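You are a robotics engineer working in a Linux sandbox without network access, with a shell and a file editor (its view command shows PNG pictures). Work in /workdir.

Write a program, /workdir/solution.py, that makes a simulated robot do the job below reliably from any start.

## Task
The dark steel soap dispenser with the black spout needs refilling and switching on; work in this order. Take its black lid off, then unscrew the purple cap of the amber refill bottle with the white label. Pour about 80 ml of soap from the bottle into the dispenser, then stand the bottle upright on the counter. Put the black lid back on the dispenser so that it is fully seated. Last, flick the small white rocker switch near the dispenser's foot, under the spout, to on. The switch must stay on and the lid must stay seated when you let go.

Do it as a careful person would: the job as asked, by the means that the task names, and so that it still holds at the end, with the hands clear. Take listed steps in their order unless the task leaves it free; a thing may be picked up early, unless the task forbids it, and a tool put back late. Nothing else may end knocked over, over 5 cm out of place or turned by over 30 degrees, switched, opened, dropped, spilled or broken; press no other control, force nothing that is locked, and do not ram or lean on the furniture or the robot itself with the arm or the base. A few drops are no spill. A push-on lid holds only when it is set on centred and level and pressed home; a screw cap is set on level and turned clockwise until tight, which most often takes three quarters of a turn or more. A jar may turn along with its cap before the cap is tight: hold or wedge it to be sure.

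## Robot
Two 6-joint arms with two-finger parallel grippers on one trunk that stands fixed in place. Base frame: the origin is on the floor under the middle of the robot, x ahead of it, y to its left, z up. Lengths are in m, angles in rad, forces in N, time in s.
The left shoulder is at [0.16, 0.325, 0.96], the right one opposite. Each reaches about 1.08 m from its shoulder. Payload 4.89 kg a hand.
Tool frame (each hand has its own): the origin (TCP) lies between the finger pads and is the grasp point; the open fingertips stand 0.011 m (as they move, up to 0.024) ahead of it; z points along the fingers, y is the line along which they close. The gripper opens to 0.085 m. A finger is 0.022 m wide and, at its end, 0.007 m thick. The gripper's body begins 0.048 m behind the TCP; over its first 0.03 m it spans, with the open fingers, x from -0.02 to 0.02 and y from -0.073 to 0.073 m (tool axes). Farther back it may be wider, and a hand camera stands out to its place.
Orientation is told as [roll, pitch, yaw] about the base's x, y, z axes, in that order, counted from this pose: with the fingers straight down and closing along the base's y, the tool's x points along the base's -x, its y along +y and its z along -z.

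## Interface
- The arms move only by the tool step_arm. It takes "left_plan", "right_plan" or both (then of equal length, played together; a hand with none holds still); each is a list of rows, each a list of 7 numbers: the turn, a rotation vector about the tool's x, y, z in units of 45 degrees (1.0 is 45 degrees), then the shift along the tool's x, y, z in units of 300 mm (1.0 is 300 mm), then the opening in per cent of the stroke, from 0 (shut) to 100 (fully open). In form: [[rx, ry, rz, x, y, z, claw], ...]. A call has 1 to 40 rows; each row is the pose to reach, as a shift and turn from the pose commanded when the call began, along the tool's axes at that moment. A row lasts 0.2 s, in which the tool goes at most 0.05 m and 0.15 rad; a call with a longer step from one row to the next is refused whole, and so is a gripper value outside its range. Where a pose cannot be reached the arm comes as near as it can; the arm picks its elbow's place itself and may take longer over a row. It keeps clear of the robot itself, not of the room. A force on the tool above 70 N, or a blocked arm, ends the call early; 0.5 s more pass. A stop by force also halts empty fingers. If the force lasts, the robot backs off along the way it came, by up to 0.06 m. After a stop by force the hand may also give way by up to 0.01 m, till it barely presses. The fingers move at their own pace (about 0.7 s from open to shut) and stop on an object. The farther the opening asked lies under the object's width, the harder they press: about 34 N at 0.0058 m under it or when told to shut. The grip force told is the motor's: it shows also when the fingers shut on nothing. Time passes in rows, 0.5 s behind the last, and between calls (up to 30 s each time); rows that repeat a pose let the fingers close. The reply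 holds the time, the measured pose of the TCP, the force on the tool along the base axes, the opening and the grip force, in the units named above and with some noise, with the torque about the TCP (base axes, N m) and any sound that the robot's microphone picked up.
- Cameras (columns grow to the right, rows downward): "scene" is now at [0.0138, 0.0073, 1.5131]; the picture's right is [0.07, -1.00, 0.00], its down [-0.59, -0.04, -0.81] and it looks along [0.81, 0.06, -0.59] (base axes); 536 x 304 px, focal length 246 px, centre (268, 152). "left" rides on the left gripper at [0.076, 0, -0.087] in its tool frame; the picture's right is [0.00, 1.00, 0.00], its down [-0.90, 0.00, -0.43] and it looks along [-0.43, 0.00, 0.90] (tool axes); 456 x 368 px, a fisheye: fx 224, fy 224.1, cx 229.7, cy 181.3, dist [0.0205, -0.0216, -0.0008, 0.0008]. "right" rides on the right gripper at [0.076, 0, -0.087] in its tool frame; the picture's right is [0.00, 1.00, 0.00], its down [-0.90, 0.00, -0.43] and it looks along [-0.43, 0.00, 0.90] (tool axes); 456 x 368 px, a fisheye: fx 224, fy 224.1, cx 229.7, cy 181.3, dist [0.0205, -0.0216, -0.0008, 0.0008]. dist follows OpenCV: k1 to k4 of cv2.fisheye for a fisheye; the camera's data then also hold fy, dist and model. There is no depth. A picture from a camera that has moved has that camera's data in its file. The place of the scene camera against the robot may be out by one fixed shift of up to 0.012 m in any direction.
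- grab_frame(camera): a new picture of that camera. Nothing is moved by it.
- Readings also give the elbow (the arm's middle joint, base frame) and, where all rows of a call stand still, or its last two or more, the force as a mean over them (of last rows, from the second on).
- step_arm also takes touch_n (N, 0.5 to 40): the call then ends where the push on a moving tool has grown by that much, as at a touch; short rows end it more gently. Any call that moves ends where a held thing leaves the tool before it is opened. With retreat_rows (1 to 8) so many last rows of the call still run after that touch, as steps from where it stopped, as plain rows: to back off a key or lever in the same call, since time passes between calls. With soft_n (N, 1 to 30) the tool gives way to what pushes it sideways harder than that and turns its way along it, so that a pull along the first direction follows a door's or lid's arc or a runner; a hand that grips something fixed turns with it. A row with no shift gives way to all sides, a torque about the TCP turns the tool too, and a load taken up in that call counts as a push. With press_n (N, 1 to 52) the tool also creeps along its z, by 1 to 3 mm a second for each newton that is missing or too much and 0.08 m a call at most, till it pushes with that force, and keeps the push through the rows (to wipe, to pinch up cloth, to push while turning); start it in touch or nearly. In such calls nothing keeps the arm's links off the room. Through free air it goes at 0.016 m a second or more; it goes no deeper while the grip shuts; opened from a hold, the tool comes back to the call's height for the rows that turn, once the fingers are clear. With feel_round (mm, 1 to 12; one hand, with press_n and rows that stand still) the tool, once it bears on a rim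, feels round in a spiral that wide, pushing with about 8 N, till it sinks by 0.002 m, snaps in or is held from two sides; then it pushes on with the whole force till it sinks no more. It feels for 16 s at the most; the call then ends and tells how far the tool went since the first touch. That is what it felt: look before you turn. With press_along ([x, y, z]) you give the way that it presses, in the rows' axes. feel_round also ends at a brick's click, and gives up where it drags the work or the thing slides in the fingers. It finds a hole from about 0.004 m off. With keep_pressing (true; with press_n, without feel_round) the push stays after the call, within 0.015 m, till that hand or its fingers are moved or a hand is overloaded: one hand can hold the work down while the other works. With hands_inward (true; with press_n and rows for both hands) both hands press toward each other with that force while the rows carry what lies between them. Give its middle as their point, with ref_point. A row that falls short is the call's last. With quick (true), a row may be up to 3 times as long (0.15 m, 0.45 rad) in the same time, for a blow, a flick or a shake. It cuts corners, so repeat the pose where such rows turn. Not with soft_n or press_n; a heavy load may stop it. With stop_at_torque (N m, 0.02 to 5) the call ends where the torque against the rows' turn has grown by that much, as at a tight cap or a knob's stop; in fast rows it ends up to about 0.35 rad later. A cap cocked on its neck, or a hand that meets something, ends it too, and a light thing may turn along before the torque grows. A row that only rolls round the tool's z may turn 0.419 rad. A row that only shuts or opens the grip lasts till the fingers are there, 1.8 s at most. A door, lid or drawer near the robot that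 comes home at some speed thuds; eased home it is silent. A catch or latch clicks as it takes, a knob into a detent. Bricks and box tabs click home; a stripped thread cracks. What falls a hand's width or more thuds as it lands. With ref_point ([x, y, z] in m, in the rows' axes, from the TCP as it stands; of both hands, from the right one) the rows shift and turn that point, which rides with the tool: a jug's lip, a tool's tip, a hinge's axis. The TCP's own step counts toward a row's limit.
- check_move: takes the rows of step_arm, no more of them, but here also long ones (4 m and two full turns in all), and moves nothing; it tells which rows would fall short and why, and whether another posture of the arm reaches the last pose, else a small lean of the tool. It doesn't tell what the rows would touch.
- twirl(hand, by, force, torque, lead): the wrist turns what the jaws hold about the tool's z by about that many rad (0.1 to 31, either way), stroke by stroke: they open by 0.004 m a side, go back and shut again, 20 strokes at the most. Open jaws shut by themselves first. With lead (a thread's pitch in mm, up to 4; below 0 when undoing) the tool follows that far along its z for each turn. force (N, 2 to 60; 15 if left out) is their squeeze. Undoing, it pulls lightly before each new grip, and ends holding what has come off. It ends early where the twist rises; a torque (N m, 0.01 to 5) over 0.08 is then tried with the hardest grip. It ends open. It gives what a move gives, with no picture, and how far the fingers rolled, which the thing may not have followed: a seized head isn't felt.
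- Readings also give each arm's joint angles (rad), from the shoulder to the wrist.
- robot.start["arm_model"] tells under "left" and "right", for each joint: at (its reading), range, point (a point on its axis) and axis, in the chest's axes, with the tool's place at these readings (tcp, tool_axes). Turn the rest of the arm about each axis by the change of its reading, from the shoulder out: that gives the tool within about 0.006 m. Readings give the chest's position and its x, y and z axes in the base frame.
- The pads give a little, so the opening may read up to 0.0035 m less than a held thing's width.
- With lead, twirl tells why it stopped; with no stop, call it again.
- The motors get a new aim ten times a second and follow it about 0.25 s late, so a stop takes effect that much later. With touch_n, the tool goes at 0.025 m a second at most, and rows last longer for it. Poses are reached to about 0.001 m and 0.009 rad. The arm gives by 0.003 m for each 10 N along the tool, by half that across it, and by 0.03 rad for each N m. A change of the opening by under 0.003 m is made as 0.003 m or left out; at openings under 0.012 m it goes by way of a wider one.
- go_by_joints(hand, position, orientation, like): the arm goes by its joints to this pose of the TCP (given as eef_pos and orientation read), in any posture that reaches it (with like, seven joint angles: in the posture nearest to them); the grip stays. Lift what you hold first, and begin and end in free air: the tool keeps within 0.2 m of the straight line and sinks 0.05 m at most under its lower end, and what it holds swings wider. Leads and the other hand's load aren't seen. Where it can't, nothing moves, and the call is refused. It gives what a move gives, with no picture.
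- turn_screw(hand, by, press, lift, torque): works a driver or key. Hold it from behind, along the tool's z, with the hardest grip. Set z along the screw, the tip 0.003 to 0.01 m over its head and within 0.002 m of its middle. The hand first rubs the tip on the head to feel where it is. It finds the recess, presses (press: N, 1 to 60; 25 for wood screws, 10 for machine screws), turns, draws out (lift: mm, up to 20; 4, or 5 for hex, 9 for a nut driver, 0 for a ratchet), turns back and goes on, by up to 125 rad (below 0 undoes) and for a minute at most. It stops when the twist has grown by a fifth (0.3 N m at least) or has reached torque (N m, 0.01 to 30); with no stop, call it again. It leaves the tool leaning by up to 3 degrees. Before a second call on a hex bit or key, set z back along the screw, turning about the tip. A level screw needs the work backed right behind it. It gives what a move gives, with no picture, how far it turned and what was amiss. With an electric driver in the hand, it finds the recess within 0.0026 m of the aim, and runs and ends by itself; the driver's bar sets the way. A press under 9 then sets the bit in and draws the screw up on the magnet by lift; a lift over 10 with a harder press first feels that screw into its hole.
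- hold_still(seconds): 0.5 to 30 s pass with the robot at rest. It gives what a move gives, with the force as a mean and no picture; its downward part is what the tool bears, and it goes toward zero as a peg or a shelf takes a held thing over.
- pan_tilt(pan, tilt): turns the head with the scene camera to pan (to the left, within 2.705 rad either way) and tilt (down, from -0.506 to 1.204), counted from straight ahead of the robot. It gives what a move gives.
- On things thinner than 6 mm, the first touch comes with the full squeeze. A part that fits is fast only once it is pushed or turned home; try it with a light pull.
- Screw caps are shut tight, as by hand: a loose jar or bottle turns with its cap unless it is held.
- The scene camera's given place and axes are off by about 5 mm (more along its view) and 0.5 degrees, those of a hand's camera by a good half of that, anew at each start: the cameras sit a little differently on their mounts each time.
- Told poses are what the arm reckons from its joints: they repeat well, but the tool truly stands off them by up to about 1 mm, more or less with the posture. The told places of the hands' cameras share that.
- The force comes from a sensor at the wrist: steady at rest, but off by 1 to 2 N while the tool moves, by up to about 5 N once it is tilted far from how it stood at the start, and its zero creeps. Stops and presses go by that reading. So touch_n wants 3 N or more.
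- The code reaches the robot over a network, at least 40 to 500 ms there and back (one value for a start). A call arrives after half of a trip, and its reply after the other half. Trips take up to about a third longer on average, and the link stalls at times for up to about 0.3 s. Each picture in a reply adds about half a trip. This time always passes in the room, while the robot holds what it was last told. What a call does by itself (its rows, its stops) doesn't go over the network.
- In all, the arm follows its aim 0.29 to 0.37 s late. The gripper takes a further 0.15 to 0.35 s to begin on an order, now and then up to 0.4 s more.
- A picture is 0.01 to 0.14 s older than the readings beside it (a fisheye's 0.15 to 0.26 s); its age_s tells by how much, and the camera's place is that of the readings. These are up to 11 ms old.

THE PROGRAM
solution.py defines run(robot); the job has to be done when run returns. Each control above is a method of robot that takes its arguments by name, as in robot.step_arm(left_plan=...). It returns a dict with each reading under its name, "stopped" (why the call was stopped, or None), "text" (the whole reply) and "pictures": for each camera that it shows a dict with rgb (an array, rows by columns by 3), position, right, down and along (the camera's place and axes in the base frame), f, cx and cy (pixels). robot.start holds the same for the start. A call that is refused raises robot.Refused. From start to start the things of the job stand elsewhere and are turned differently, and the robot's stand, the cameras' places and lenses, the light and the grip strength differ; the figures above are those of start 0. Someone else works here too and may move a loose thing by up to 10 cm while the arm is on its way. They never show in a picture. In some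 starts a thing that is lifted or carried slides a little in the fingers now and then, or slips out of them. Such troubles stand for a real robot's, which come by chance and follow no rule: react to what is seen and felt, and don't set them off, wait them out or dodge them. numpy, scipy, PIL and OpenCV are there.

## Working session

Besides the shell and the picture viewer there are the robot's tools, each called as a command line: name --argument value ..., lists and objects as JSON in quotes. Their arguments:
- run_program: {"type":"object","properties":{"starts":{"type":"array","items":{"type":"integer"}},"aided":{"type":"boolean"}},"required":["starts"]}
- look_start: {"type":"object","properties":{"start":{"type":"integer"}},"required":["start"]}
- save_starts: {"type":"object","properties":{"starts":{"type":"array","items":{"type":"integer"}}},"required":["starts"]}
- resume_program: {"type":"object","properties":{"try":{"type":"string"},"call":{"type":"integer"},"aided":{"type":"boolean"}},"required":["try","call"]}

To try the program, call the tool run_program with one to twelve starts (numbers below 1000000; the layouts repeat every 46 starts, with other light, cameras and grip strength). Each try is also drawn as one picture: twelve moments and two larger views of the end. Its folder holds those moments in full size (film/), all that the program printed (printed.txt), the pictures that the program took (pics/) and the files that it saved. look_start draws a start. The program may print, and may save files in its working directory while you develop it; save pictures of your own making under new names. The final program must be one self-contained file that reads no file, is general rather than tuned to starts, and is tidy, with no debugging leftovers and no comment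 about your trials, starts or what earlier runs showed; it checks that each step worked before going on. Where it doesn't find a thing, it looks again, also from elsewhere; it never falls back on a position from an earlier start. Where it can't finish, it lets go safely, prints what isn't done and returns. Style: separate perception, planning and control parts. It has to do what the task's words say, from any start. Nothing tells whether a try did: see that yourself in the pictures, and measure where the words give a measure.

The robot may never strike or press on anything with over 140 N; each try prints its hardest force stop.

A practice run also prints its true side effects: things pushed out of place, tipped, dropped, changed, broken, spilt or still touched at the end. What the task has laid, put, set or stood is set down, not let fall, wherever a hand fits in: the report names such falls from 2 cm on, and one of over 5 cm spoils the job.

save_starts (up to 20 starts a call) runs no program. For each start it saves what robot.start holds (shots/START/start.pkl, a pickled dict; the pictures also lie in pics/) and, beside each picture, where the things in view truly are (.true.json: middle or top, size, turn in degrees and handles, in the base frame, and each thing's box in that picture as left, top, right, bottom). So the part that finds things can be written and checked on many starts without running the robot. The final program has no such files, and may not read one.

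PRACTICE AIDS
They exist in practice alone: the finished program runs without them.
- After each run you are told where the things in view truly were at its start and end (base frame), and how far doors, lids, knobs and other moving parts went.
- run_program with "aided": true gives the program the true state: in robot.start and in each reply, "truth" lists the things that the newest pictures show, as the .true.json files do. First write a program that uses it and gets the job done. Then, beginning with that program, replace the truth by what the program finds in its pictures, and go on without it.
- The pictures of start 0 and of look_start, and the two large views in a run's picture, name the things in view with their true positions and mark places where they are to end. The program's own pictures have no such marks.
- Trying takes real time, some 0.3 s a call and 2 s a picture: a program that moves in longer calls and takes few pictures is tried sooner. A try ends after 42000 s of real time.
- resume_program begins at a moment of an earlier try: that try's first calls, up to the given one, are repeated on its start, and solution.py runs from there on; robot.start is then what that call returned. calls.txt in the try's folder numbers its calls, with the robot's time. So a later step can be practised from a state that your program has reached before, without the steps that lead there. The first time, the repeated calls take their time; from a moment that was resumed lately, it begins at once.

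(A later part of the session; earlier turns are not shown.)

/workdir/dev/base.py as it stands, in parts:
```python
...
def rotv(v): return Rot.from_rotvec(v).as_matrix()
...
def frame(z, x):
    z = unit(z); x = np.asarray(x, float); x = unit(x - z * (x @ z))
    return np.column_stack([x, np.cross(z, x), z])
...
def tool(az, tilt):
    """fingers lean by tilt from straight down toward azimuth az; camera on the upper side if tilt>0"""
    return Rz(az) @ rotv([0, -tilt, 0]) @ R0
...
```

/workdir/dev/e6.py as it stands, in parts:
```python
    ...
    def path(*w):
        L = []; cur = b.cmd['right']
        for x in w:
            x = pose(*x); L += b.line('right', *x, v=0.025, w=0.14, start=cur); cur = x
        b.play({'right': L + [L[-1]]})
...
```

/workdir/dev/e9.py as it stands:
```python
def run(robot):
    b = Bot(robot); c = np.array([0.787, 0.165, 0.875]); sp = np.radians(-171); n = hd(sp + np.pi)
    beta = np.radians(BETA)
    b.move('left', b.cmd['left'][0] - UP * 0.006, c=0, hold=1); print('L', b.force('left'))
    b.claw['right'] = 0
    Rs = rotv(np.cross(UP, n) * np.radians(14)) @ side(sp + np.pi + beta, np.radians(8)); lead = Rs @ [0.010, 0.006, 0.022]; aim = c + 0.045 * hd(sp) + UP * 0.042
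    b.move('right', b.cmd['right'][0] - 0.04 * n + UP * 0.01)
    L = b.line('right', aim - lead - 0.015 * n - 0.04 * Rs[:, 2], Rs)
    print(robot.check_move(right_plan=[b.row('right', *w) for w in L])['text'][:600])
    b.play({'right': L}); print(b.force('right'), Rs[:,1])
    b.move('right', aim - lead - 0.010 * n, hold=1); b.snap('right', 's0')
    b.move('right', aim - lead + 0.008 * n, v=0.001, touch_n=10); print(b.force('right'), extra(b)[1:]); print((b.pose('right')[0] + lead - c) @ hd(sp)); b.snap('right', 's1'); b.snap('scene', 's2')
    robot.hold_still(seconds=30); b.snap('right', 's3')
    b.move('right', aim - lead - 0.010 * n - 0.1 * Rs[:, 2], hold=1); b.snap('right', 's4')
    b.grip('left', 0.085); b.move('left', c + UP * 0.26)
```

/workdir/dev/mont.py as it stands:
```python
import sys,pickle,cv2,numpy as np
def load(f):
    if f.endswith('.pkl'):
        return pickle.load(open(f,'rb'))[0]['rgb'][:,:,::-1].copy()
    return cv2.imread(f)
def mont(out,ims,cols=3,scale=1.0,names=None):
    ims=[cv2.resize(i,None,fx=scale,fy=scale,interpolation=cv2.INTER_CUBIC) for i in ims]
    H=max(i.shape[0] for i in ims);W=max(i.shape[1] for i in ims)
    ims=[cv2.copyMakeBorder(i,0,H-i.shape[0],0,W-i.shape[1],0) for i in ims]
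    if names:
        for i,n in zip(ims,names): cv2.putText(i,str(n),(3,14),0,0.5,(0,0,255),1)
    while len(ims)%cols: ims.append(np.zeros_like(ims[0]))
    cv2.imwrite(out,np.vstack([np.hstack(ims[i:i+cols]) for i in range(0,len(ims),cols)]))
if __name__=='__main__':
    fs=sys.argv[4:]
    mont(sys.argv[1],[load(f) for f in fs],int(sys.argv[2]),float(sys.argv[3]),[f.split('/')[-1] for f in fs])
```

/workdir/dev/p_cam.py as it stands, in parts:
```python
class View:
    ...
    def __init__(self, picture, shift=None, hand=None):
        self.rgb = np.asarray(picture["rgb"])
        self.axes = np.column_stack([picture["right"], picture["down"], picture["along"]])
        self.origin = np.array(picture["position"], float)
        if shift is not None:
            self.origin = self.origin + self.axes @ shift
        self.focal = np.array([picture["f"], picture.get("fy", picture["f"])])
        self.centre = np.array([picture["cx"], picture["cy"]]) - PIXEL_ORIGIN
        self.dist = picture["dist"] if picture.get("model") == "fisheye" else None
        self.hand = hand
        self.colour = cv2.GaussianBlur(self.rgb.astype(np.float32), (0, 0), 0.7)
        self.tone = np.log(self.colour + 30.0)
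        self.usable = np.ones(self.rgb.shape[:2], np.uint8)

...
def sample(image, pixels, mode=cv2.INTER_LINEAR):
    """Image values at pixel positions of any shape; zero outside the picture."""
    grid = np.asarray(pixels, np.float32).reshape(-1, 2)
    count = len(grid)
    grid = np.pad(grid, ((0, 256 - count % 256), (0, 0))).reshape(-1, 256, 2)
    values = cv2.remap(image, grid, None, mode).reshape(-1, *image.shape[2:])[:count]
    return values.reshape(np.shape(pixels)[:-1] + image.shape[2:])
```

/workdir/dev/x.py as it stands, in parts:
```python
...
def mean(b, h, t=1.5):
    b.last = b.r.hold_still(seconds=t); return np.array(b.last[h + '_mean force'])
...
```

View /workdir/v/a.png

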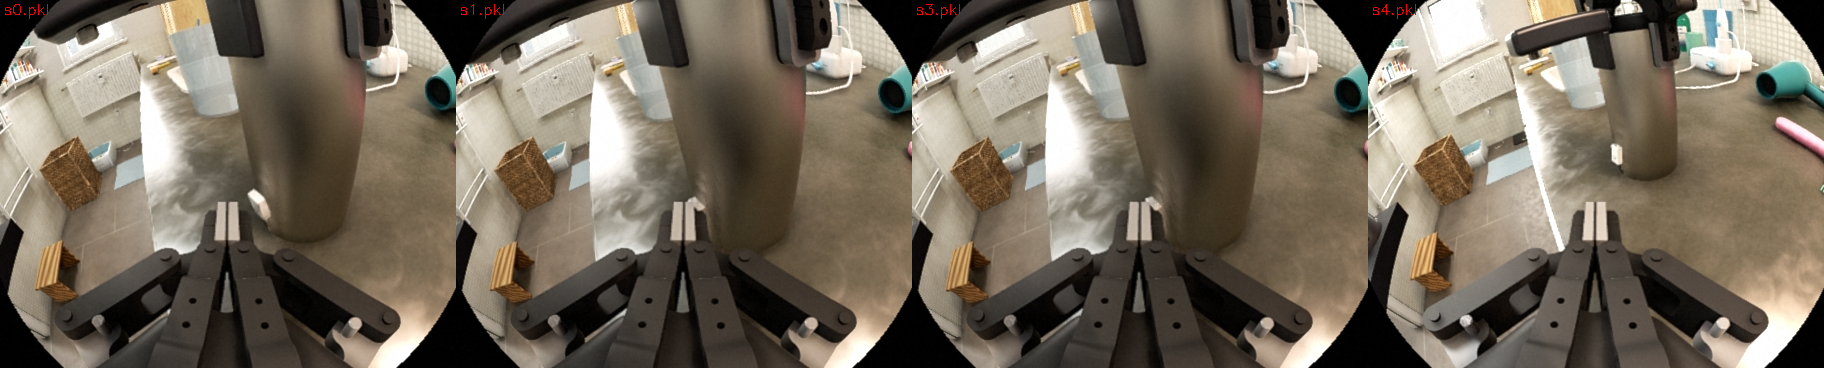

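```bash
cd /workdir/dev
mkdir -p parts; cat > parts/a_geometry.py <<'E'
"""Refill the soap dispenser and switch it on.

The right hand works from the side: it steadies the dispenser, pours, and flicks the switch.
The left hand works from above: it handles the lid and the cap, and holds or turns the dispenser.

Parts: geometry, perception (pictures to poses), planning (poses to collision-free motions),
control (motions to robot calls), and the job that ties them together.
"""

import itertools
from dataclasses import dataclass, field, replace

import cv2
import numpy as np
from scipy import ndimage
from scipy.spatial import ConvexHull
from scipy.spatial.transform import Rotation

# ======================================================================================
# Geometry
# ======================================================================================

UP = np.array([0.0, 0.0, 1.0])
FINGERS_DOWN = np.diag([-1.0, 1.0, -1.0])
deg = np.radians


def unit(vectors):
    vectors = np.asarray(vectors, float)
    return vectors / (np.linalg.norm(vectors, axis=-1, keepdims=True) + 1e-15)


def wrap(angle):
    return (angle + np.pi) % (2 * np.pi) - np.pi


def heading(azimuth):
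    return np.array([np.cos(azimuth), np.sin(azimuth), 0.0])


def azimuth_of(vector):
    return np.arctan2(vector[1], vector[0])


def turn(vector):
    """Rotation matrix of a rotation vector."""
    return cv2.Rodrigues(np.asarray(vector, float))[0]


def turn_vector(matrix):
    return Rotation.from_matrix(matrix).as_rotvec()


def axes_along(z, x):
    """Right-handed axes with the given z, and with x as near the given one as can be."""
    z = unit(z)
    x = unit(x - z * (z @ x))
    return np.column_stack([x, np.cross(z, x), z])


@dataclass(frozen=True, eq=False)
class Pose:
    at: np.ndarray
    axes: np.ndarray = field(default_factory=lambda: np.eye(3))

    @staticmethod
    def standing(at, yaw=0.0):
        return Pose(np.asarray(at, float), turn(UP * yaw))

    @property
    def yaw(self):
        return azimuth_of(self.axes[:, 0])

    @property
    def lean(self):
        return np.arccos(np.clip(self.axes[2, 2], -1, 1))

    def point(self, local):
        return np.asarray(local, float) @ self.axes.T + self.at

    def local(self, points):
        return (np.asarray(points, float) - self.at) @ self.axes

    def __matmul__(self, other):
        return Pose(self.point(other.at), self.axes @ other.axes)

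    def inverse(self):
        return Pose(-self.at @ self.axes, self.axes.T)

    def shifted(self, shift):
        return Pose(self.at + shift, self.axes)

    def raised(self, height):
        return self.shifted(UP * height)

    def backed(self, distance):
        return self.shifted(-distance * self.axes[:, 2])

    def turned(self, vector, about=None):
        about = self.at if about is None else about
        return Pose(about + turn(vector) @ (self.at - about), turn(vector) @ self.axes)

    def gap_to(self, other):
        """Distance and angle to another pose."""
        cosine = (np.trace(self.axes.T @ other.axes) - 1) / 2
        return np.linalg.norm(other.at - self.at), np.arccos(np.clip(cosine, -1, 1))

    def line_to(self, goal, stride=0.04, swing=0.13):
        """Evenly spaced poses up to and including the goal."""
        rotation = turn_vector(self.axes.T @ goal.axes)
        count = max(1, int(np.ceil(max(np.linalg.norm(goal.at - self.at) / stride, np.linalg.norm(rotation) / swing))))
        return [Pose(self.at + (goal.at - self.at) * part, self.axes @ turn(rotation * part))
                for part in np.arange(1, count + 1) / count]

E
cat > parts/b_shapes.py <<'E'

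# ======================================================================================
# Perception: shapes
# ======================================================================================

class Solid:
    """The convex hull of some points, rounded outward. `shade` is +1 for a part that is darker
    than what lies round it, -1 for a brighter one, and 0 where it may be either."""

    def __init__(self, core, rounding, shade=0):
        self.core, self.rounding, self.shade = np.asarray(core, float), rounding, shade
        planes = np.unique(ConvexHull(self.core).equations.round(5), axis=0)
        self.normals, self.offsets = planes[:, :3], planes[:, 3] - rounding

    @staticmethod
    def box(x, y, z, rounding, shade=0):
        spans = [(min(span) + rounding, max(span) - rounding) for span in (x, y, z)]
        return Solid(list(itertools.product(*spans)), rounding, shade)

    @staticmethod
    def drum(radii, z, rounding, shade=0, x=0.0):
        levels = (z[0] + rounding, z[1] - rounding)
        return Solid(np.vstack([ring(np.subtract(radii, rounding), level, x) for level in levels]), rounding, shade)

    def outline(self, eye, spacing):
        """Points on the silhouette as seen from `eye`, with their outward normals."""
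        middle = self.core.mean(axis=0)
        seen = (self.core - eye) @ axes_along(middle - eye, np.array([0.48, 0.6, 0.64]))
        flat = 1000 * seen[:, :2] / np.maximum(seen[:, 2:], 1e-3)
        order = cv2.convexHull(flat.astype(np.float32), returnPoints=False).ravel()
        points, normals = trace(self.core[order], eye, spacing, middle)
        return points + self.rounding * normals, normals

    def hides(self, eye, points):
        slope = (points - eye) @ self.normals.T
        reach = -(self.normals @ eye + self.offsets) / np.where(np.abs(slope) < 1e-9, 1e-9, slope)
        enters = np.where(slope <= -1e-9, reach, 0).max(axis=1)
        leaves = np.where(slope > -1e-9, reach, 1).min(axis=1)
        return enters < np.minimum(leaves, 1)


class Loop:
    """A closed line on a thing's surface; `shade` compares its inside with its outside."""

    def __init__(self, corners, shade=0):
        self.corners, self.shade = corners, shade

    def outline(self, eye, spacing):
        return trace(self.corners, eye, spacing, self.corners.mean(axis=0))

    def hides(self, eye, points):
        return np.zeros(len(points), bool)


def ring(radii, z, x=0.0, count=48):
    angles = np.arange(count) * 2 * np.pi / count
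    return np.column_stack([x + radii[0] * np.cos(angles), radii[-1] * np.sin(angles), np.full(count, z)])


def trace(corners, eye, spacing, inside):
    """Samples along a polygon, evenly spaced as the eye sees it, and normals across the line of sight."""
    sides = np.roll(corners, -1, axis=0) - corners
    across = np.cross(unit(corners + sides / 2 - eye), sides)
    ends = np.r_[0, np.cumsum(np.linalg.norm(across, axis=1) + 1e-12)]
    marks = np.arange(spacing / 2, ends[-1], spacing)
    index = np.searchsorted(ends, marks) - 1
    points = corners[index] + sides[index] * ((marks - ends[index]) / np.diff(ends)[index])[:, None]
    normals = unit(across[index])
    return points, normals * np.sign(((points - inside) * normals).sum(axis=1, keepdims=True))


@dataclass
class Shape:
    """The parts whose outlines are matched, and further ones that only hide them."""
    parts: list
    covers: list = field(default_factory=list)

    def edges(self, pose, eye, spacing=0.004):
        """Visible outline points, their outward normals (both in the base frame) and their shades."""
        eye = pose.local(eye)
        found = []
        for part in self.parts:
            points, normals = part.outline(eye, spacing)
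            probes = points + 0.0005 * normals + 0.002 * unit(eye - points)
            shown = np.ones(len(points), bool)
            for other in self.parts + self.covers:
                if other is not part:
                    shown &= ~other.hides(eye, probes)
            found.append(np.column_stack([points, normals, np.full(len(points), part.shade)])[shown])
        found = np.vstack(found)
        return pose.point(found[:, :3]), found[:, 3:6] @ pose.axes.T, found[:, 6]

E
cat > parts/d_views.py <<'E'

# ======================================================================================
# Perception: pictures and outline fitting
# ======================================================================================

def sample(image, pixels, mode=cv2.INTER_LINEAR):
    """Image values at pixel positions of any shape; zero outside the picture."""
    grid = np.asarray(pixels, np.float32).reshape(-1, 2)
    count = len(grid)
    grid = np.pad(grid, ((0, 256 - count % 256), (0, 0))).reshape(-1, 256, 2)
    values = cv2.remap(image, grid, None, mode).reshape(-1, *image.shape[2:])[:count]
    return values.reshape(np.shape(pixels)[:-1] + image.shape[2:])


class View:
    """One picture with its camera. A hand's view also knows the tool's pose and opening,
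    and `mount`, the camera's offset from its told place in the tool's axes."""

    def __init__(self, picture, tool=None, width=None, mount=np.zeros(3)):
        self.rgb = np.asarray(picture["rgb"])
        self.tool, self.width = tool, width
        self.axes = np.column_stack([picture["right"], picture["down"], picture["along"]])
        self.eye = np.array(picture["position"], float) + (tool.axes @ mount if tool else 0)
        self.focal = np.array([picture["f"], picture.get("fy", picture["f"])])
        self.centre = np.array([picture["cx"], picture["cy"]]) - 0.5
        self.bending = picture["dist"] if picture.get("model") == "fisheye" else None
        self.colour = cv2.GaussianBlur(self.rgb.astype(np.float32), (0, 0), 0.7)
        self.light = cv2.GaussianBlur(self.colour.mean(axis=2), (0, 0), 4) + 30
        self.usable = self.find_usable()

    def bend(self, angle):
        square = angle * angle
        k1, k2, k3, k4 = self.bending
        return angle * (1 + square * (k1 + square * (k2 + square * (k3 + square * k4))))

    def project(self, points):
        local = (np.asarray(points, float) - self.eye) @ self.axes
        if self.bending is None:
            return local[..., :2] / np.maximum(local[..., 2:], 1e-3) * self.focal + self.centre
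        radial = np.hypot(local[..., :1], local[..., 1:2]) + 1e-12
        angle = np.minimum(np.arctan2(radial, local[..., 2:]), 1.5)
        return local[..., :2] / radial * self.bend(angle) * self.focal + self.centre

    def rays(self, pixels):
        flat = (np.asarray(pixels, float) - self.centre) / self.focal
        if self.bending is None:
            return unit(np.concatenate([flat, np.ones_like(flat[..., :1])], axis=-1)) @ self.axes.T
        radial = np.linalg.norm(flat, axis=-1, keepdims=True) + 1e-12
        angle = radial.copy()
        for _ in range(6):
            angle += radial - self.bend(angle)
        return np.concatenate([flat / radial * np.sin(angle), np.cos(angle)], axis=-1) @ self.axes.T

    def find_usable(self):
        """Mask of the pixels inside the lens circle that the camera's own hand does not cover."""
        usable = np.zeros(self.rgb.shape[:2], np.uint8)
        usable[3:-3, 3:-3] = 1
        if self.tool is not None:
            rows, columns = np.indices(usable.shape)
            usable[np.hypot(columns - self.centre[0], rows - self.centre[1]) > 0.51 * usable.shape[1]] = 0
            for solid in hand_solids(self.width):
                self.blank(usable, solid, self.tool)
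        return usable

    def blank(self, mask, solid, pose):
        points, _ = solid.outline(pose.local(self.eye), 0.002)
        cv2.fillPoly(mask, [np.round(self.project(pose.point(points))).astype(np.int32)], 0)

    def sees(self, pixels):
        return sample(self.usable, pixels, cv2.INTER_NEAREST) > 0

    def across(self, points, normals):
        """Where outline points lie in the picture, their normals there, and pixels per metre across."""
        pixels = self.project(points)
        along = unit(self.project(points + 1e-4 * np.cross(normals, unit(points - self.eye))) - pixels)
        outward = np.stack([-along[:, 1], along[:, 0]], axis=-1)
        scale = ((self.project(points + 1e-4 * normals) - pixels) * outward).sum(axis=1) / 1e-4
        return pixels, outward * np.sign(scale)[:, None], np.abs(scale)

    def contrast(self, pixels, outward, shades, offsets):
        """Edge strength at some offsets along each outward normal; the wrong shade counts less."""
        along = np.stack([-outward[:, 1], outward[:, 0]], axis=-1)[:, None]
        spots = pixels[:, None] + outward[:, None] * offsets[None, :, None]
        half = outward[:, None] / 2
        step = sum(sample(self.colour, spots + along * k + half) - sample(self.colour, spots + along * k - half)
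                   for k in (-1.5, 0, 1.5)) / 3
        strength = np.linalg.norm(step, axis=-1) / (sample(self.light, pixels)[:, None] + 1)
        return strength * np.where(step.sum(axis=-1) * shades[:, None] < 0, 0.25, 1)

    def nearest_edges(self, pixels, outward, shades, reach):
        """Offset to the best edge within `reach` pixels of each point, and how clear it is (0 to 1)."""
        offsets = np.arange(-reach - 0.25, reach + 0.26, 0.25)
        strength = self.contrast(pixels, outward, shades, offsets)
        before, middle, after = strength[:, :-2], strength[:, 1:-1], strength[:, 2:]
        clarity = np.where((middle >= before) & (middle > after), middle ** 2 / (middle ** 2 + 0.07 ** 2), 0)
        best = (clarity * np.sqrt(np.sqrt(middle)) * np.exp(-0.5 * (offsets[1:-1] / reach) ** 2)).argmax(axis=1)
        pick = np.arange(len(pixels)), best
        curve = np.minimum(before[pick] + after[pick] - 2 * middle[pick], -1e-6)
        return offsets[best + 1] + 0.125 * np.clip((before[pick] - after[pick]) / curve, -1, 1), clarity[pick]


@dataclass
class Match:
    pose: Pose
    score: float  # share of the visible outline that lies on clear edges
    shown: float  # share of the outline that the pictures show


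def fit_outline(shape, views, guess, spread, reaches=(6, 4, 3, 2, 2), frame=np.eye(3), masked=True):
    """Moves a shape from `guess` onto the edges in the views. `spread` tells how far it may be off
    in shift and turn along the axes of `frame`."""
    pose, total = guess, np.zeros(6)
    stiffness = np.diag(1 / np.square(spread))
    for reach in reaches:
        rows, offsets, clarity, count = [], [], [], 0
        for view in views:
            points, normals, shades = shape.edges(pose, view.eye, 0.012 * np.linalg.norm(view.eye - pose.at))
            pixels, outward, scale = view.across(points, normals)
            keep = view.sees(pixels) | (not masked)
            count += len(keep)
            offset, clear = view.nearest_edges(pixels[keep], outward[keep], shades[keep], reach)
            levers = np.hstack([normals @ frame, np.cross(points - pose.at, normals) @ frame])
            rows.append((scale[:, None] * levers)[keep])
            offsets.append(offset)
            clarity.append(clear)
        rows, offsets, clarity = np.vstack(rows), np.concatenate(offsets), np.concatenate(clarity)
        if len(rows) < 12:
            return Match(guess, 0.0, 0.0)
        step = np.zeros(6)
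        for slack in (reach, reach / 2, reach / 3, reach / 4):
            weights = 0.5 * clarity / (1 + ((offsets - rows @ step) / slack) ** 2) ** 2
            step = np.linalg.solve(rows.T @ (weights[:, None] * rows) + stiffness,
                                   rows.T @ (weights * offsets) - stiffness @ total)
        total += step
        pose = pose.turned(frame @ step[3:]).shifted(frame @ step[:3])
    score = np.mean(clarity * np.exp(-0.5 * ((offsets - rows @ step) / 0.8) ** 2))
    return Match(pose, float(score), len(rows) / count)

E
cat > parts/c_things.py <<'E'

def finger_reach(width):
    """How far the fingertips stand ahead of the TCP at an opening."""
    return 0.024 - 0.057 * (1 - np.sqrt(1 - np.clip((width / 2 - 0.005) / 0.057, -1, 1) ** 2))


def hand_solids(width):
    """Generous solids round the pads, the links and the palm, in the tool's frame."""
    tip, half = finger_reach(width), width / 2
    solids = [Solid.box((-0.03, 0.036), (-0.04, 0.04), (-0.10, -0.057), 0.002)]
    for side in (-1, 1):
        solids.append(Solid.box((-0.012, 0.012), (side * half, side * (half + 0.010)), (tip - 0.04, tip + 0.001), 0.001))
        links = [(half - 0.001, tip - 0.038), (half + 0.014, tip - 0.022), (half + 0.03, tip - 0.044),
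                 (0.068, -0.08), (0.003, -0.08)]
        solids.append(Solid([(x, side * y, z) for x in (-0.018, 0.018) for y, z in links], 0.002))
    return solids

E
cat > lib.py <<'E'
import sys,glob,pickle,os,time
sys.path.insert(0,'/workdir/dev')
from mont import mont
for _f in sorted(glob.glob('/workdir/dev/parts/*.py')): exec(compile(open(_f).read(),_f,'exec'))
np.set_printoptions(precision=4, suppress=True, linewidth=200)
def data():
    out={}
    for f in sorted(glob.glob('/workdir/runs/01[12]_start*/data.pkl')):
        out[int(f.split('start')[1].split('/')[0])]=pickle.load(open(f,'rb'))
    return out
def mkview(e,mount=np.zeros(3)):
    if e['pic'].get('model')!='fisheye': return View(e['pic'])
    return View(e['pic'],Pose(*e['pose']),e['width'],mount)
def tdisp(T):
    d=T['sensor soap dispenser']; sp=np.radians(d['yaw']-90)
    c=np.array(d['centre'])-0.0375*heading(sp)
    if 'dispenser lid' in T and np.linalg.norm(c[:2]-T['dispenser lid']['centre'][:2])<.002: c=(c+T['dispenser lid']['centre'])/2
    c[2]=0.875; return Pose.standing(c,sp)
def tbot(T):
    c=np.array(T['soap refill bottle']['centre']); c[2]-=0.099; return Pose.standing(c)
def overlay(v,P,box=None,k=4,pad=12,col=(0,0,255),gain=1.0):
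    uv=v.project(P) if P.shape[-1]==3 else P
    if box is None:
        lo=np.maximum(uv.min(0)-pad,0).astype(int); hi=np.minimum(uv.max(0)+pad,v.rgb.shape[1::-1]).astype(int)
    else: lo,hi=np.array(box[:2]),np.array(box[2:])
    im=(255*(v.rgb[lo[1]:hi[1],lo[0]:hi[0],::-1]/255.)**(1/gain)).astype(np.uint8)
    im=cv2.resize(im,None,fx=k,fy=k,interpolation=cv2.INTER_CUBIC)
    for u in uv: cv2.circle(im,tuple(np.round((u-lo+0.5)*k-0.5).astype(int).tolist()),1,col,-1)
    return im
E
cat > /tmp/m.py <<'E'
exec(open('/workdir/dev/lib.py').read())
D=data(); d=pickle.load(open('/workdir/runs/013_start17/data.pkl','rb'))
ims=[]
for e in (D[8]['br0'],D[8]['br3'],d['up'],d['sw1']):
    v=mkview(e); im=(255*(v.rgb[:,:,::-1]/255.)**.6).astype(np.uint8).copy()
    cs,_=cv2.findContours(v.usable,cv2.RETR_LIST,cv2.CHAIN_APPROX_NONE); im=cv2.resize(im,None,fx=1.7,fy=1.7); cv2.drawContours(im,[(c*1.7).astype(int) for c in cs],-1,(0,0,255),1); ims.append(im)
mont('/workdir/v/a.png',ims,2)
E
python3 /tmp/m.py
```

```text
(no output)
```

View /workdir/v/a.png

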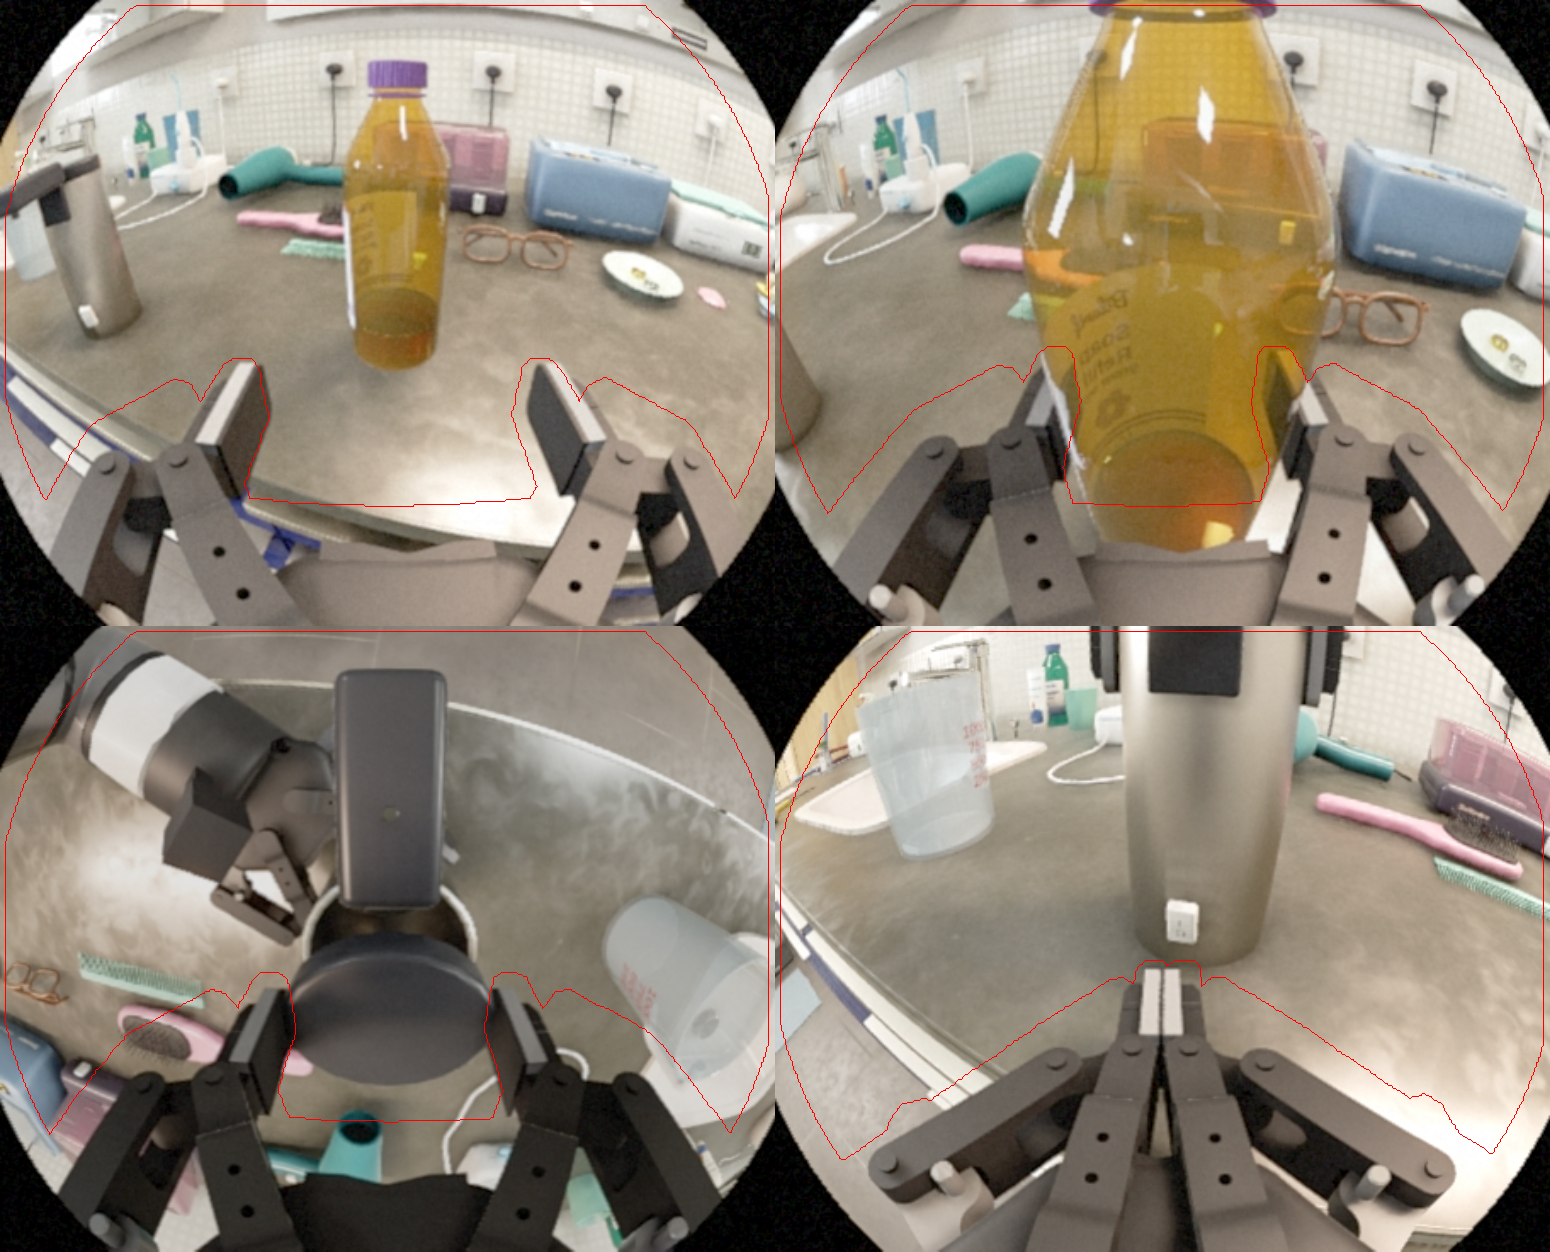

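```bash
cd /workdir/dev; cat > calib.py <<'E'
exec(open('/workdir/dev/lib.py').read())
from scipy.spatial import cKDTree
D=data()
for f in ('013_start17',):
    d=pickle.load(open(f'/workdir/runs/{f}/data.pkl','rb')); D[17]={k:d[k] for k in ('hold0','pre','at')}
q=dict(fx=10,fyi=2.3,fyo=8,fzt=11,fzb=-26,pyi=0.5,px=11,pz=11.2,
  br=36,bx=3,bz0=0,bz1=150,la=28,lb=35,lz0=150,lz1=164,lr=2,sx0=28,sx1=108,sy=16,sz0=153,sz1=172,sr=4,kx=42,ky=15,kz=115,
  r0=28,z0=0,r1=32.5,z1=6,r2=32.5,z2=133,r3=29,r4=22,r5=14.5,cr=17,cz0=187,cz1=203)
q={k:v/1e3 for k,v in q.items()}
def shapes(q):
    g=type('Q',(),q); h=.0425; F=[]
    for s in(-1,1):
        F.append(Loop(np.array([[g.fx,s*(h+y),z] for y,z in((g.fyi,g.fzt),(g.fyo,g.fzt),(g.fyo,g.fzb),(g.fyi,g.fzb))])))
        F.append(Loop(np.array([[x,s*(h+g.pyi),z] for x,z in((g.px,g.pz),(-g.px,g.pz),(-g.px,-.06),(g.px,-.06))])))
    disp=Shape([Solid.drum([g.br],(g.bz0,g.bz1),.001,0,g.bx),Solid.drum([g.la,g.lb],(g.lz0,g.lz1),g.lr,1),Solid.box((g.sx0,g.sx1),(-g.sy,g.sy),(g.sz0,g.sz1),g.sr,1),Solid.box((.034,g.kx),(-g.ky,g.ky),(g.kz,.157),.001,1)],[Solid.box((.036,.046),(-.008,.008),(.019,.041),.001)])
    bot=Shape([Solid(np.vstack([ring([r],z) for r,z in((g.r0,g.z0),(g.r1,g.z1),(g.r2,g.z2),(g.r3,.15),(g.r4,.165),(g.r5,.18))]),0.),Solid.drum([g.cr],(g.cz0,g.cz1),.001)],[Solid.drum([.016],(.179,.188),.001)])
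    return dict(f=Shape(F),d=disp,b=bot)
owner=lambda k:'f' if k[0] in'fp' else 'b' if k[0] in'rzc' else 'd'
obs=[]
for s,d in D.items():
    for n,e in d.items():
        if n in('scene','br3','sr2'): continue
        right=n.startswith(('br','sr','hold')); cam=(s,right)
        if abs(e['width']-.085)<.0005 and n not in('br2','at'): obs.append((cam,e,'f',Pose(*e['pose']),.4))
        if n.startswith(('dl','sl','pre','at','hold')) or (n in('br0','br1') and s not in(21,34,13,16,1,2,5)): obs.append((cam,e,'d',tdisp(e['truth']),1))
        if n in('br0','br1','br2','sl','sr'): obs.append((cam,e,'b',tbot(e['truth']),1))
cams=sorted({o[0] for o in obs}); X={c:np.zeros(6) for c in cams}
V={id(o[1]):mkview(o[1]) for o in obs}; V0={k:(v.eye.copy(),v.axes.copy()) for k,v in V.items()}
names=list(q); q0=dict(q)
for reach in (12,8,5,3,2,2,1.5,1.5):
    S=shapes(q); SP={k:shapes({**q,k:q[k]+2e-4})[owner(k)] for k in names}
    N=len(names)+6*len(cams); rows=[];R=[];W=[];tag=[]
    for cam,e,kind,pose,w in obs:
        v=V[id(e)]; T=e['pose'][1]; v.eye=V0[id(e)][0]+T@X[cam][:3]; v.axes=turn(T@X[cam][3:])@V0[id(e)][1]
        eye=pose.local(v.eye); sh=S[kind]
        for i,part in enumerate(sh.parts):
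            P,Nn,sd=Shape([part],[p for p in sh.parts if p is not part]+sh.covers).edges(pose,v.eye,.015*np.linalg.norm(eye))
            if kind=='f' and i%2:
                L=pose.local(P); k=(L[:,2]>-.02)&(L[:,0]<.007); P,Nn,sd=P[k],Nn[k],sd[k]
            if not len(P): continue
            uv,n,sc=v.across(P,Nn); k=v.sees(uv)|(kind=='f'); P,Nn,sd,uv,n,sc=P[k],Nn[k],sd[k],uv[k],n[k],sc[k]
            if not len(P): continue
            off,cl=v.nearest_edges(uv,n,sd,min(reach,5))
            J=np.zeros((len(P),N)); j=len(names)+6*cams.index(cam)
            J[:,j:j+6]=-sc[:,None]*np.hstack([Nn@T,np.cross(P-v.eye,Nn)@T])
            if reach<6:
                L=pose.local(P); NL=Nn@pose.axes
                def gap(p):
                    a,b=p.outline(eye,.0004); m=cKDTree(unit(a-eye)).query(unit(L-eye))[1]; return ((a[m]-L)*b[m]).sum(1)
                g0=gap(part)
                for a,kname in enumerate(names):
                    if owner(kname)!=kind: continue
                    p2=SP[kname].parts[i]
                    if np.array_equal(getattr(p2,'core',getattr(p2,'corners',0)),getattr(part,'core',getattr(part,'corners',0))): continue
                    J[:,a]=sc*np.clip((gap(p2)-g0)/2e-4,-1.5,1.5)
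            rows.append(J.astype(np.float32));R.append(off);W.append(cl*w);tag+=[kind+str(i)]*len(P)
    J=np.vstack(rows);R=np.concatenate(R);W=np.concatenate(W);tag=np.array(tag)
    sig=np.r_[np.full(len(names),.0004),np.tile([.003,.003,.003,.005,.005,.005],len(cams))]
    cur=np.r_[[q[k]-q0[k] for k in names],np.concatenate([X[c] for c in cams])]
    M=np.zeros((6,N))
    for i in range(len(cams)): M[:,len(names)+6*i:len(names)+6*i+6]=np.diag(1/np.array([.003]*3+[.005]*3))*8/np.sqrt(len(cams))
    dx=np.zeros(N); r=min(reach,5)
    for sl in(r,r/2,r/3,r/3):
        w=(.3*W/(1+((R-J@dx)/sl)**2)**2).astype(np.float32)
        dx=np.linalg.solve(J.T@(w[:,None]*J)+np.diag(1/sig**2)+M.T@M,J.T@(w*R)-cur/sig**2-M.T@M@cur)
    for a,k in enumerate(names): q[k]+=dx[a]
    for i,c in enumerate(cams): X[c]+=dx[len(names)+6*i:len(names)+6*i+6]
    res=np.abs(R-J@dx)
    print(reach,{str(t):round(float(np.median(res[tag==t])),2) for t in np.unique(tag)},flush=True)
print({k:round(float(v)*1e3,1) for k,v in q.items()})
A=np.array([X[c] for c in cams]); print(A.mean(0)*1e3,A.std(0)*1e3)
pickle.dump((q,X),open('/workdir/dev/calib.pkl','wb'))
S=shapes(q); ims=[]
for s,n,kind in ((8,'dl1','d'),(21,'dl2','d'),(17,'hold0','d'),(17,'at','d'),(8,'br0','b'),(13,'br1','b'),(21,'br0','b'),(2,'sl','b')):
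    e=D[s][n]; v=V[id(e)]; pose=tdisp(e['truth']) if kind=='d' else tbot(e['truth'])
    P=S[kind].edges(pose,v.eye,.006)[0]; ims.append(overlay(v,P,None,2 if n in('at','br1') else 2.7,gain=1.5))
mont('/workdir/v/a.png',ims,4)
E
time python3 calib.py
```

```text
Traceback (most recent call last):
  File "/workdir/dev/calib.py", line 24, in <module>
    if abs(e['width']-.085)<.0005 and n not in('br2','at'): obs.append((cam,e,'f',Pose(*e['pose']),.4))
           ~^^^^^^^^^
TypeError: list indices must be integers or slices, not str

real	0m0.604s
user	0m0.462s
sys	0m0.209s
```

View /workdir/v/a.png

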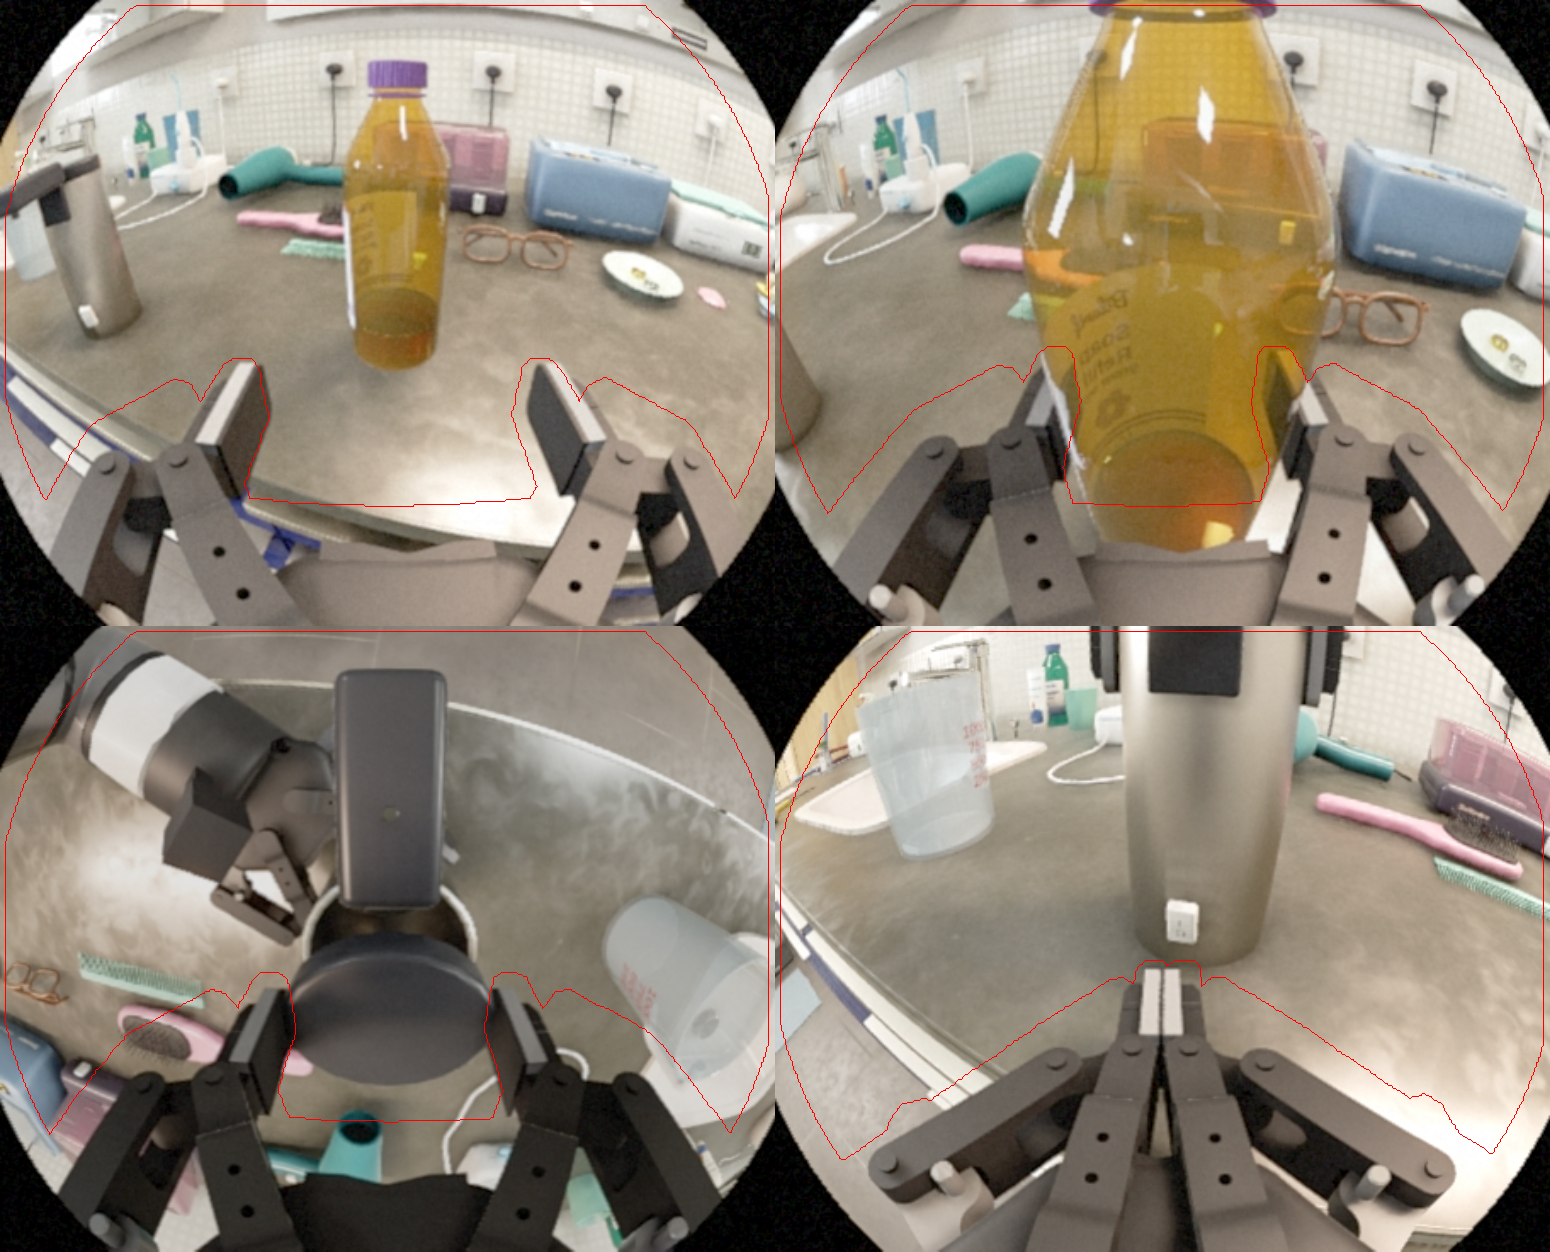

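```bash
cd /workdir/dev; python3 - <<'E'
s=open('calib.py').read()
s=s.replace("if n in('scene','br3','sr2'): continue","if n in('scene','br3','sr2') or not isinstance(e,dict): continue")
s=s.replace("names=list(q);","""sh0=pickle.load(open('/workdir/dev/shift.pkl','rb')); e=D[8]['sl']; CA=e['pose'][1].T@mkview(e).axes
for c in cams:
    if c in sh0: X[c][:3]=CA@(sh0[c]+[0,0,.0015])
names=list(q);""").replace("(12,8,5,3,2,2,1.5,1.5)","(6,4,3,3,2,2,1.5,1.5)")
open('calib.py','w').write(s)
s=open('lib.py').read()
s=s.replace("=pickle.load(open(f,'rb'))","={k:v for k,v in pickle.load(open(f,'rb')).items() if isinstance(v,dict)}")
open('lib.py','w').write(s)
E
time python3 calib.py
```

```text
6 {'b0': 0.7, 'b1': 0.7, 'd0': 0.63, 'd1': 0.69, 'd2': 0.69, 'd3': 1.96, 'f0': 0.41, 'f1': 0.29, 'f2': 0.45, 'f3': 0.37}
4 {'b0': 0.5, 'b1': 0.39, 'd0': 0.46, 'd1': 0.57, 'd2': 0.44, 'd3': 1.13, 'f0': 0.28, 'f1': 0.26, 'f2': 0.33, 'f3': 0.33}
3 {'b0': 0.46, 'b1': 0.39, 'd0': 0.44, 'd1': 0.52, 'd2': 0.42, 'd3': 0.94, 'f0': 0.25, 'f1': 0.26, 'f2': 0.3, 'f3': 0.32}
3 {'b0': 0.46, 'b1': 0.37, 'd0': 0.44, 'd1': 0.52, 'd2': 0.42, 'd3': 0.97, 'f0': 0.25, 'f1': 0.26, 'f2': 0.31, 'f3': 0.31}
2 {'b0': 0.44, 'b1': 0.42, 'd0': 0.41, 'd1': 0.47, 'd2': 0.43, 'd3': 0.99, 'f0': 0.24, 'f1': 0.25, 'f2': 0.3, 'f3': 0.31}
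2 {'b0': 0.45, 'b1': 0.43, 'd0': 0.4, 'd1': 0.47, 'd2': 0.42, 'd3': 0.84, 'f0': 0.24, 'f1': 0.24, 'f2': 0.29, 'f3': 0.3}
1.5 {'b0': 0.45, 'b1': 0.48, 'd0': 0.39, 'd1': 0.47, 'd2': 0.42, 'd3': 0.84, 'f0': 0.24, 'f1': 0.25, 'f2': 0.29, 'f3': 0.3}
1.5 {'b0': 0.45, 'b1': 0.53, 'd0': 0.38, 'd1': 0.46, 'd2': 0.42, 'd3': 0.79, 'f0': 0.24, 'f1': 0.26, 'f2': 0.29, 'f3': 0.3}
{'fx': 9.9, 'fyi': 2.5, 'fyo': 7.8, 'fzt': 10.6, 'fzb': -25.4, 'pyi': 0.4, 'px': 11.0, 'pz': 11.3, 'br': 35.5, 'bx': 3.1, 'bz0': -0.0, 'bz1': 149.9, 'la': 27.8, 'lb': 34.7, 'lz0': 150.0, 'lz1': 163.7, 'lr': 2.2, 'sx0': 27.9, 'sx1': 107.6, 'sy': 16.5, 'sz0': 152.9, 'sz1': 171.8, 'sr': 4.0, 'kx': 41.9, 'ky': 14.9, 'kz': 115.0, 'r0': 28.2, 'z0': -0.1, 'r1': 32.9, 'z1': 5.8, 'r2': 33.1, 'z2': 133.0, 'r3': 28.8, 'r4': 21.2, 'r5': 13.7, 'cr': 16.9, 'cz0': 186.8, 'cz1': 202.5}
[ 0.0604 -0.0598 -0.0433  0.0576  0.0374  0.0183] [1.9969 1.7249 2.4167 2.8567 2.5397 2.4943]
real	0m21.843s
user	0m22.992s
sys	0m1.077s
```

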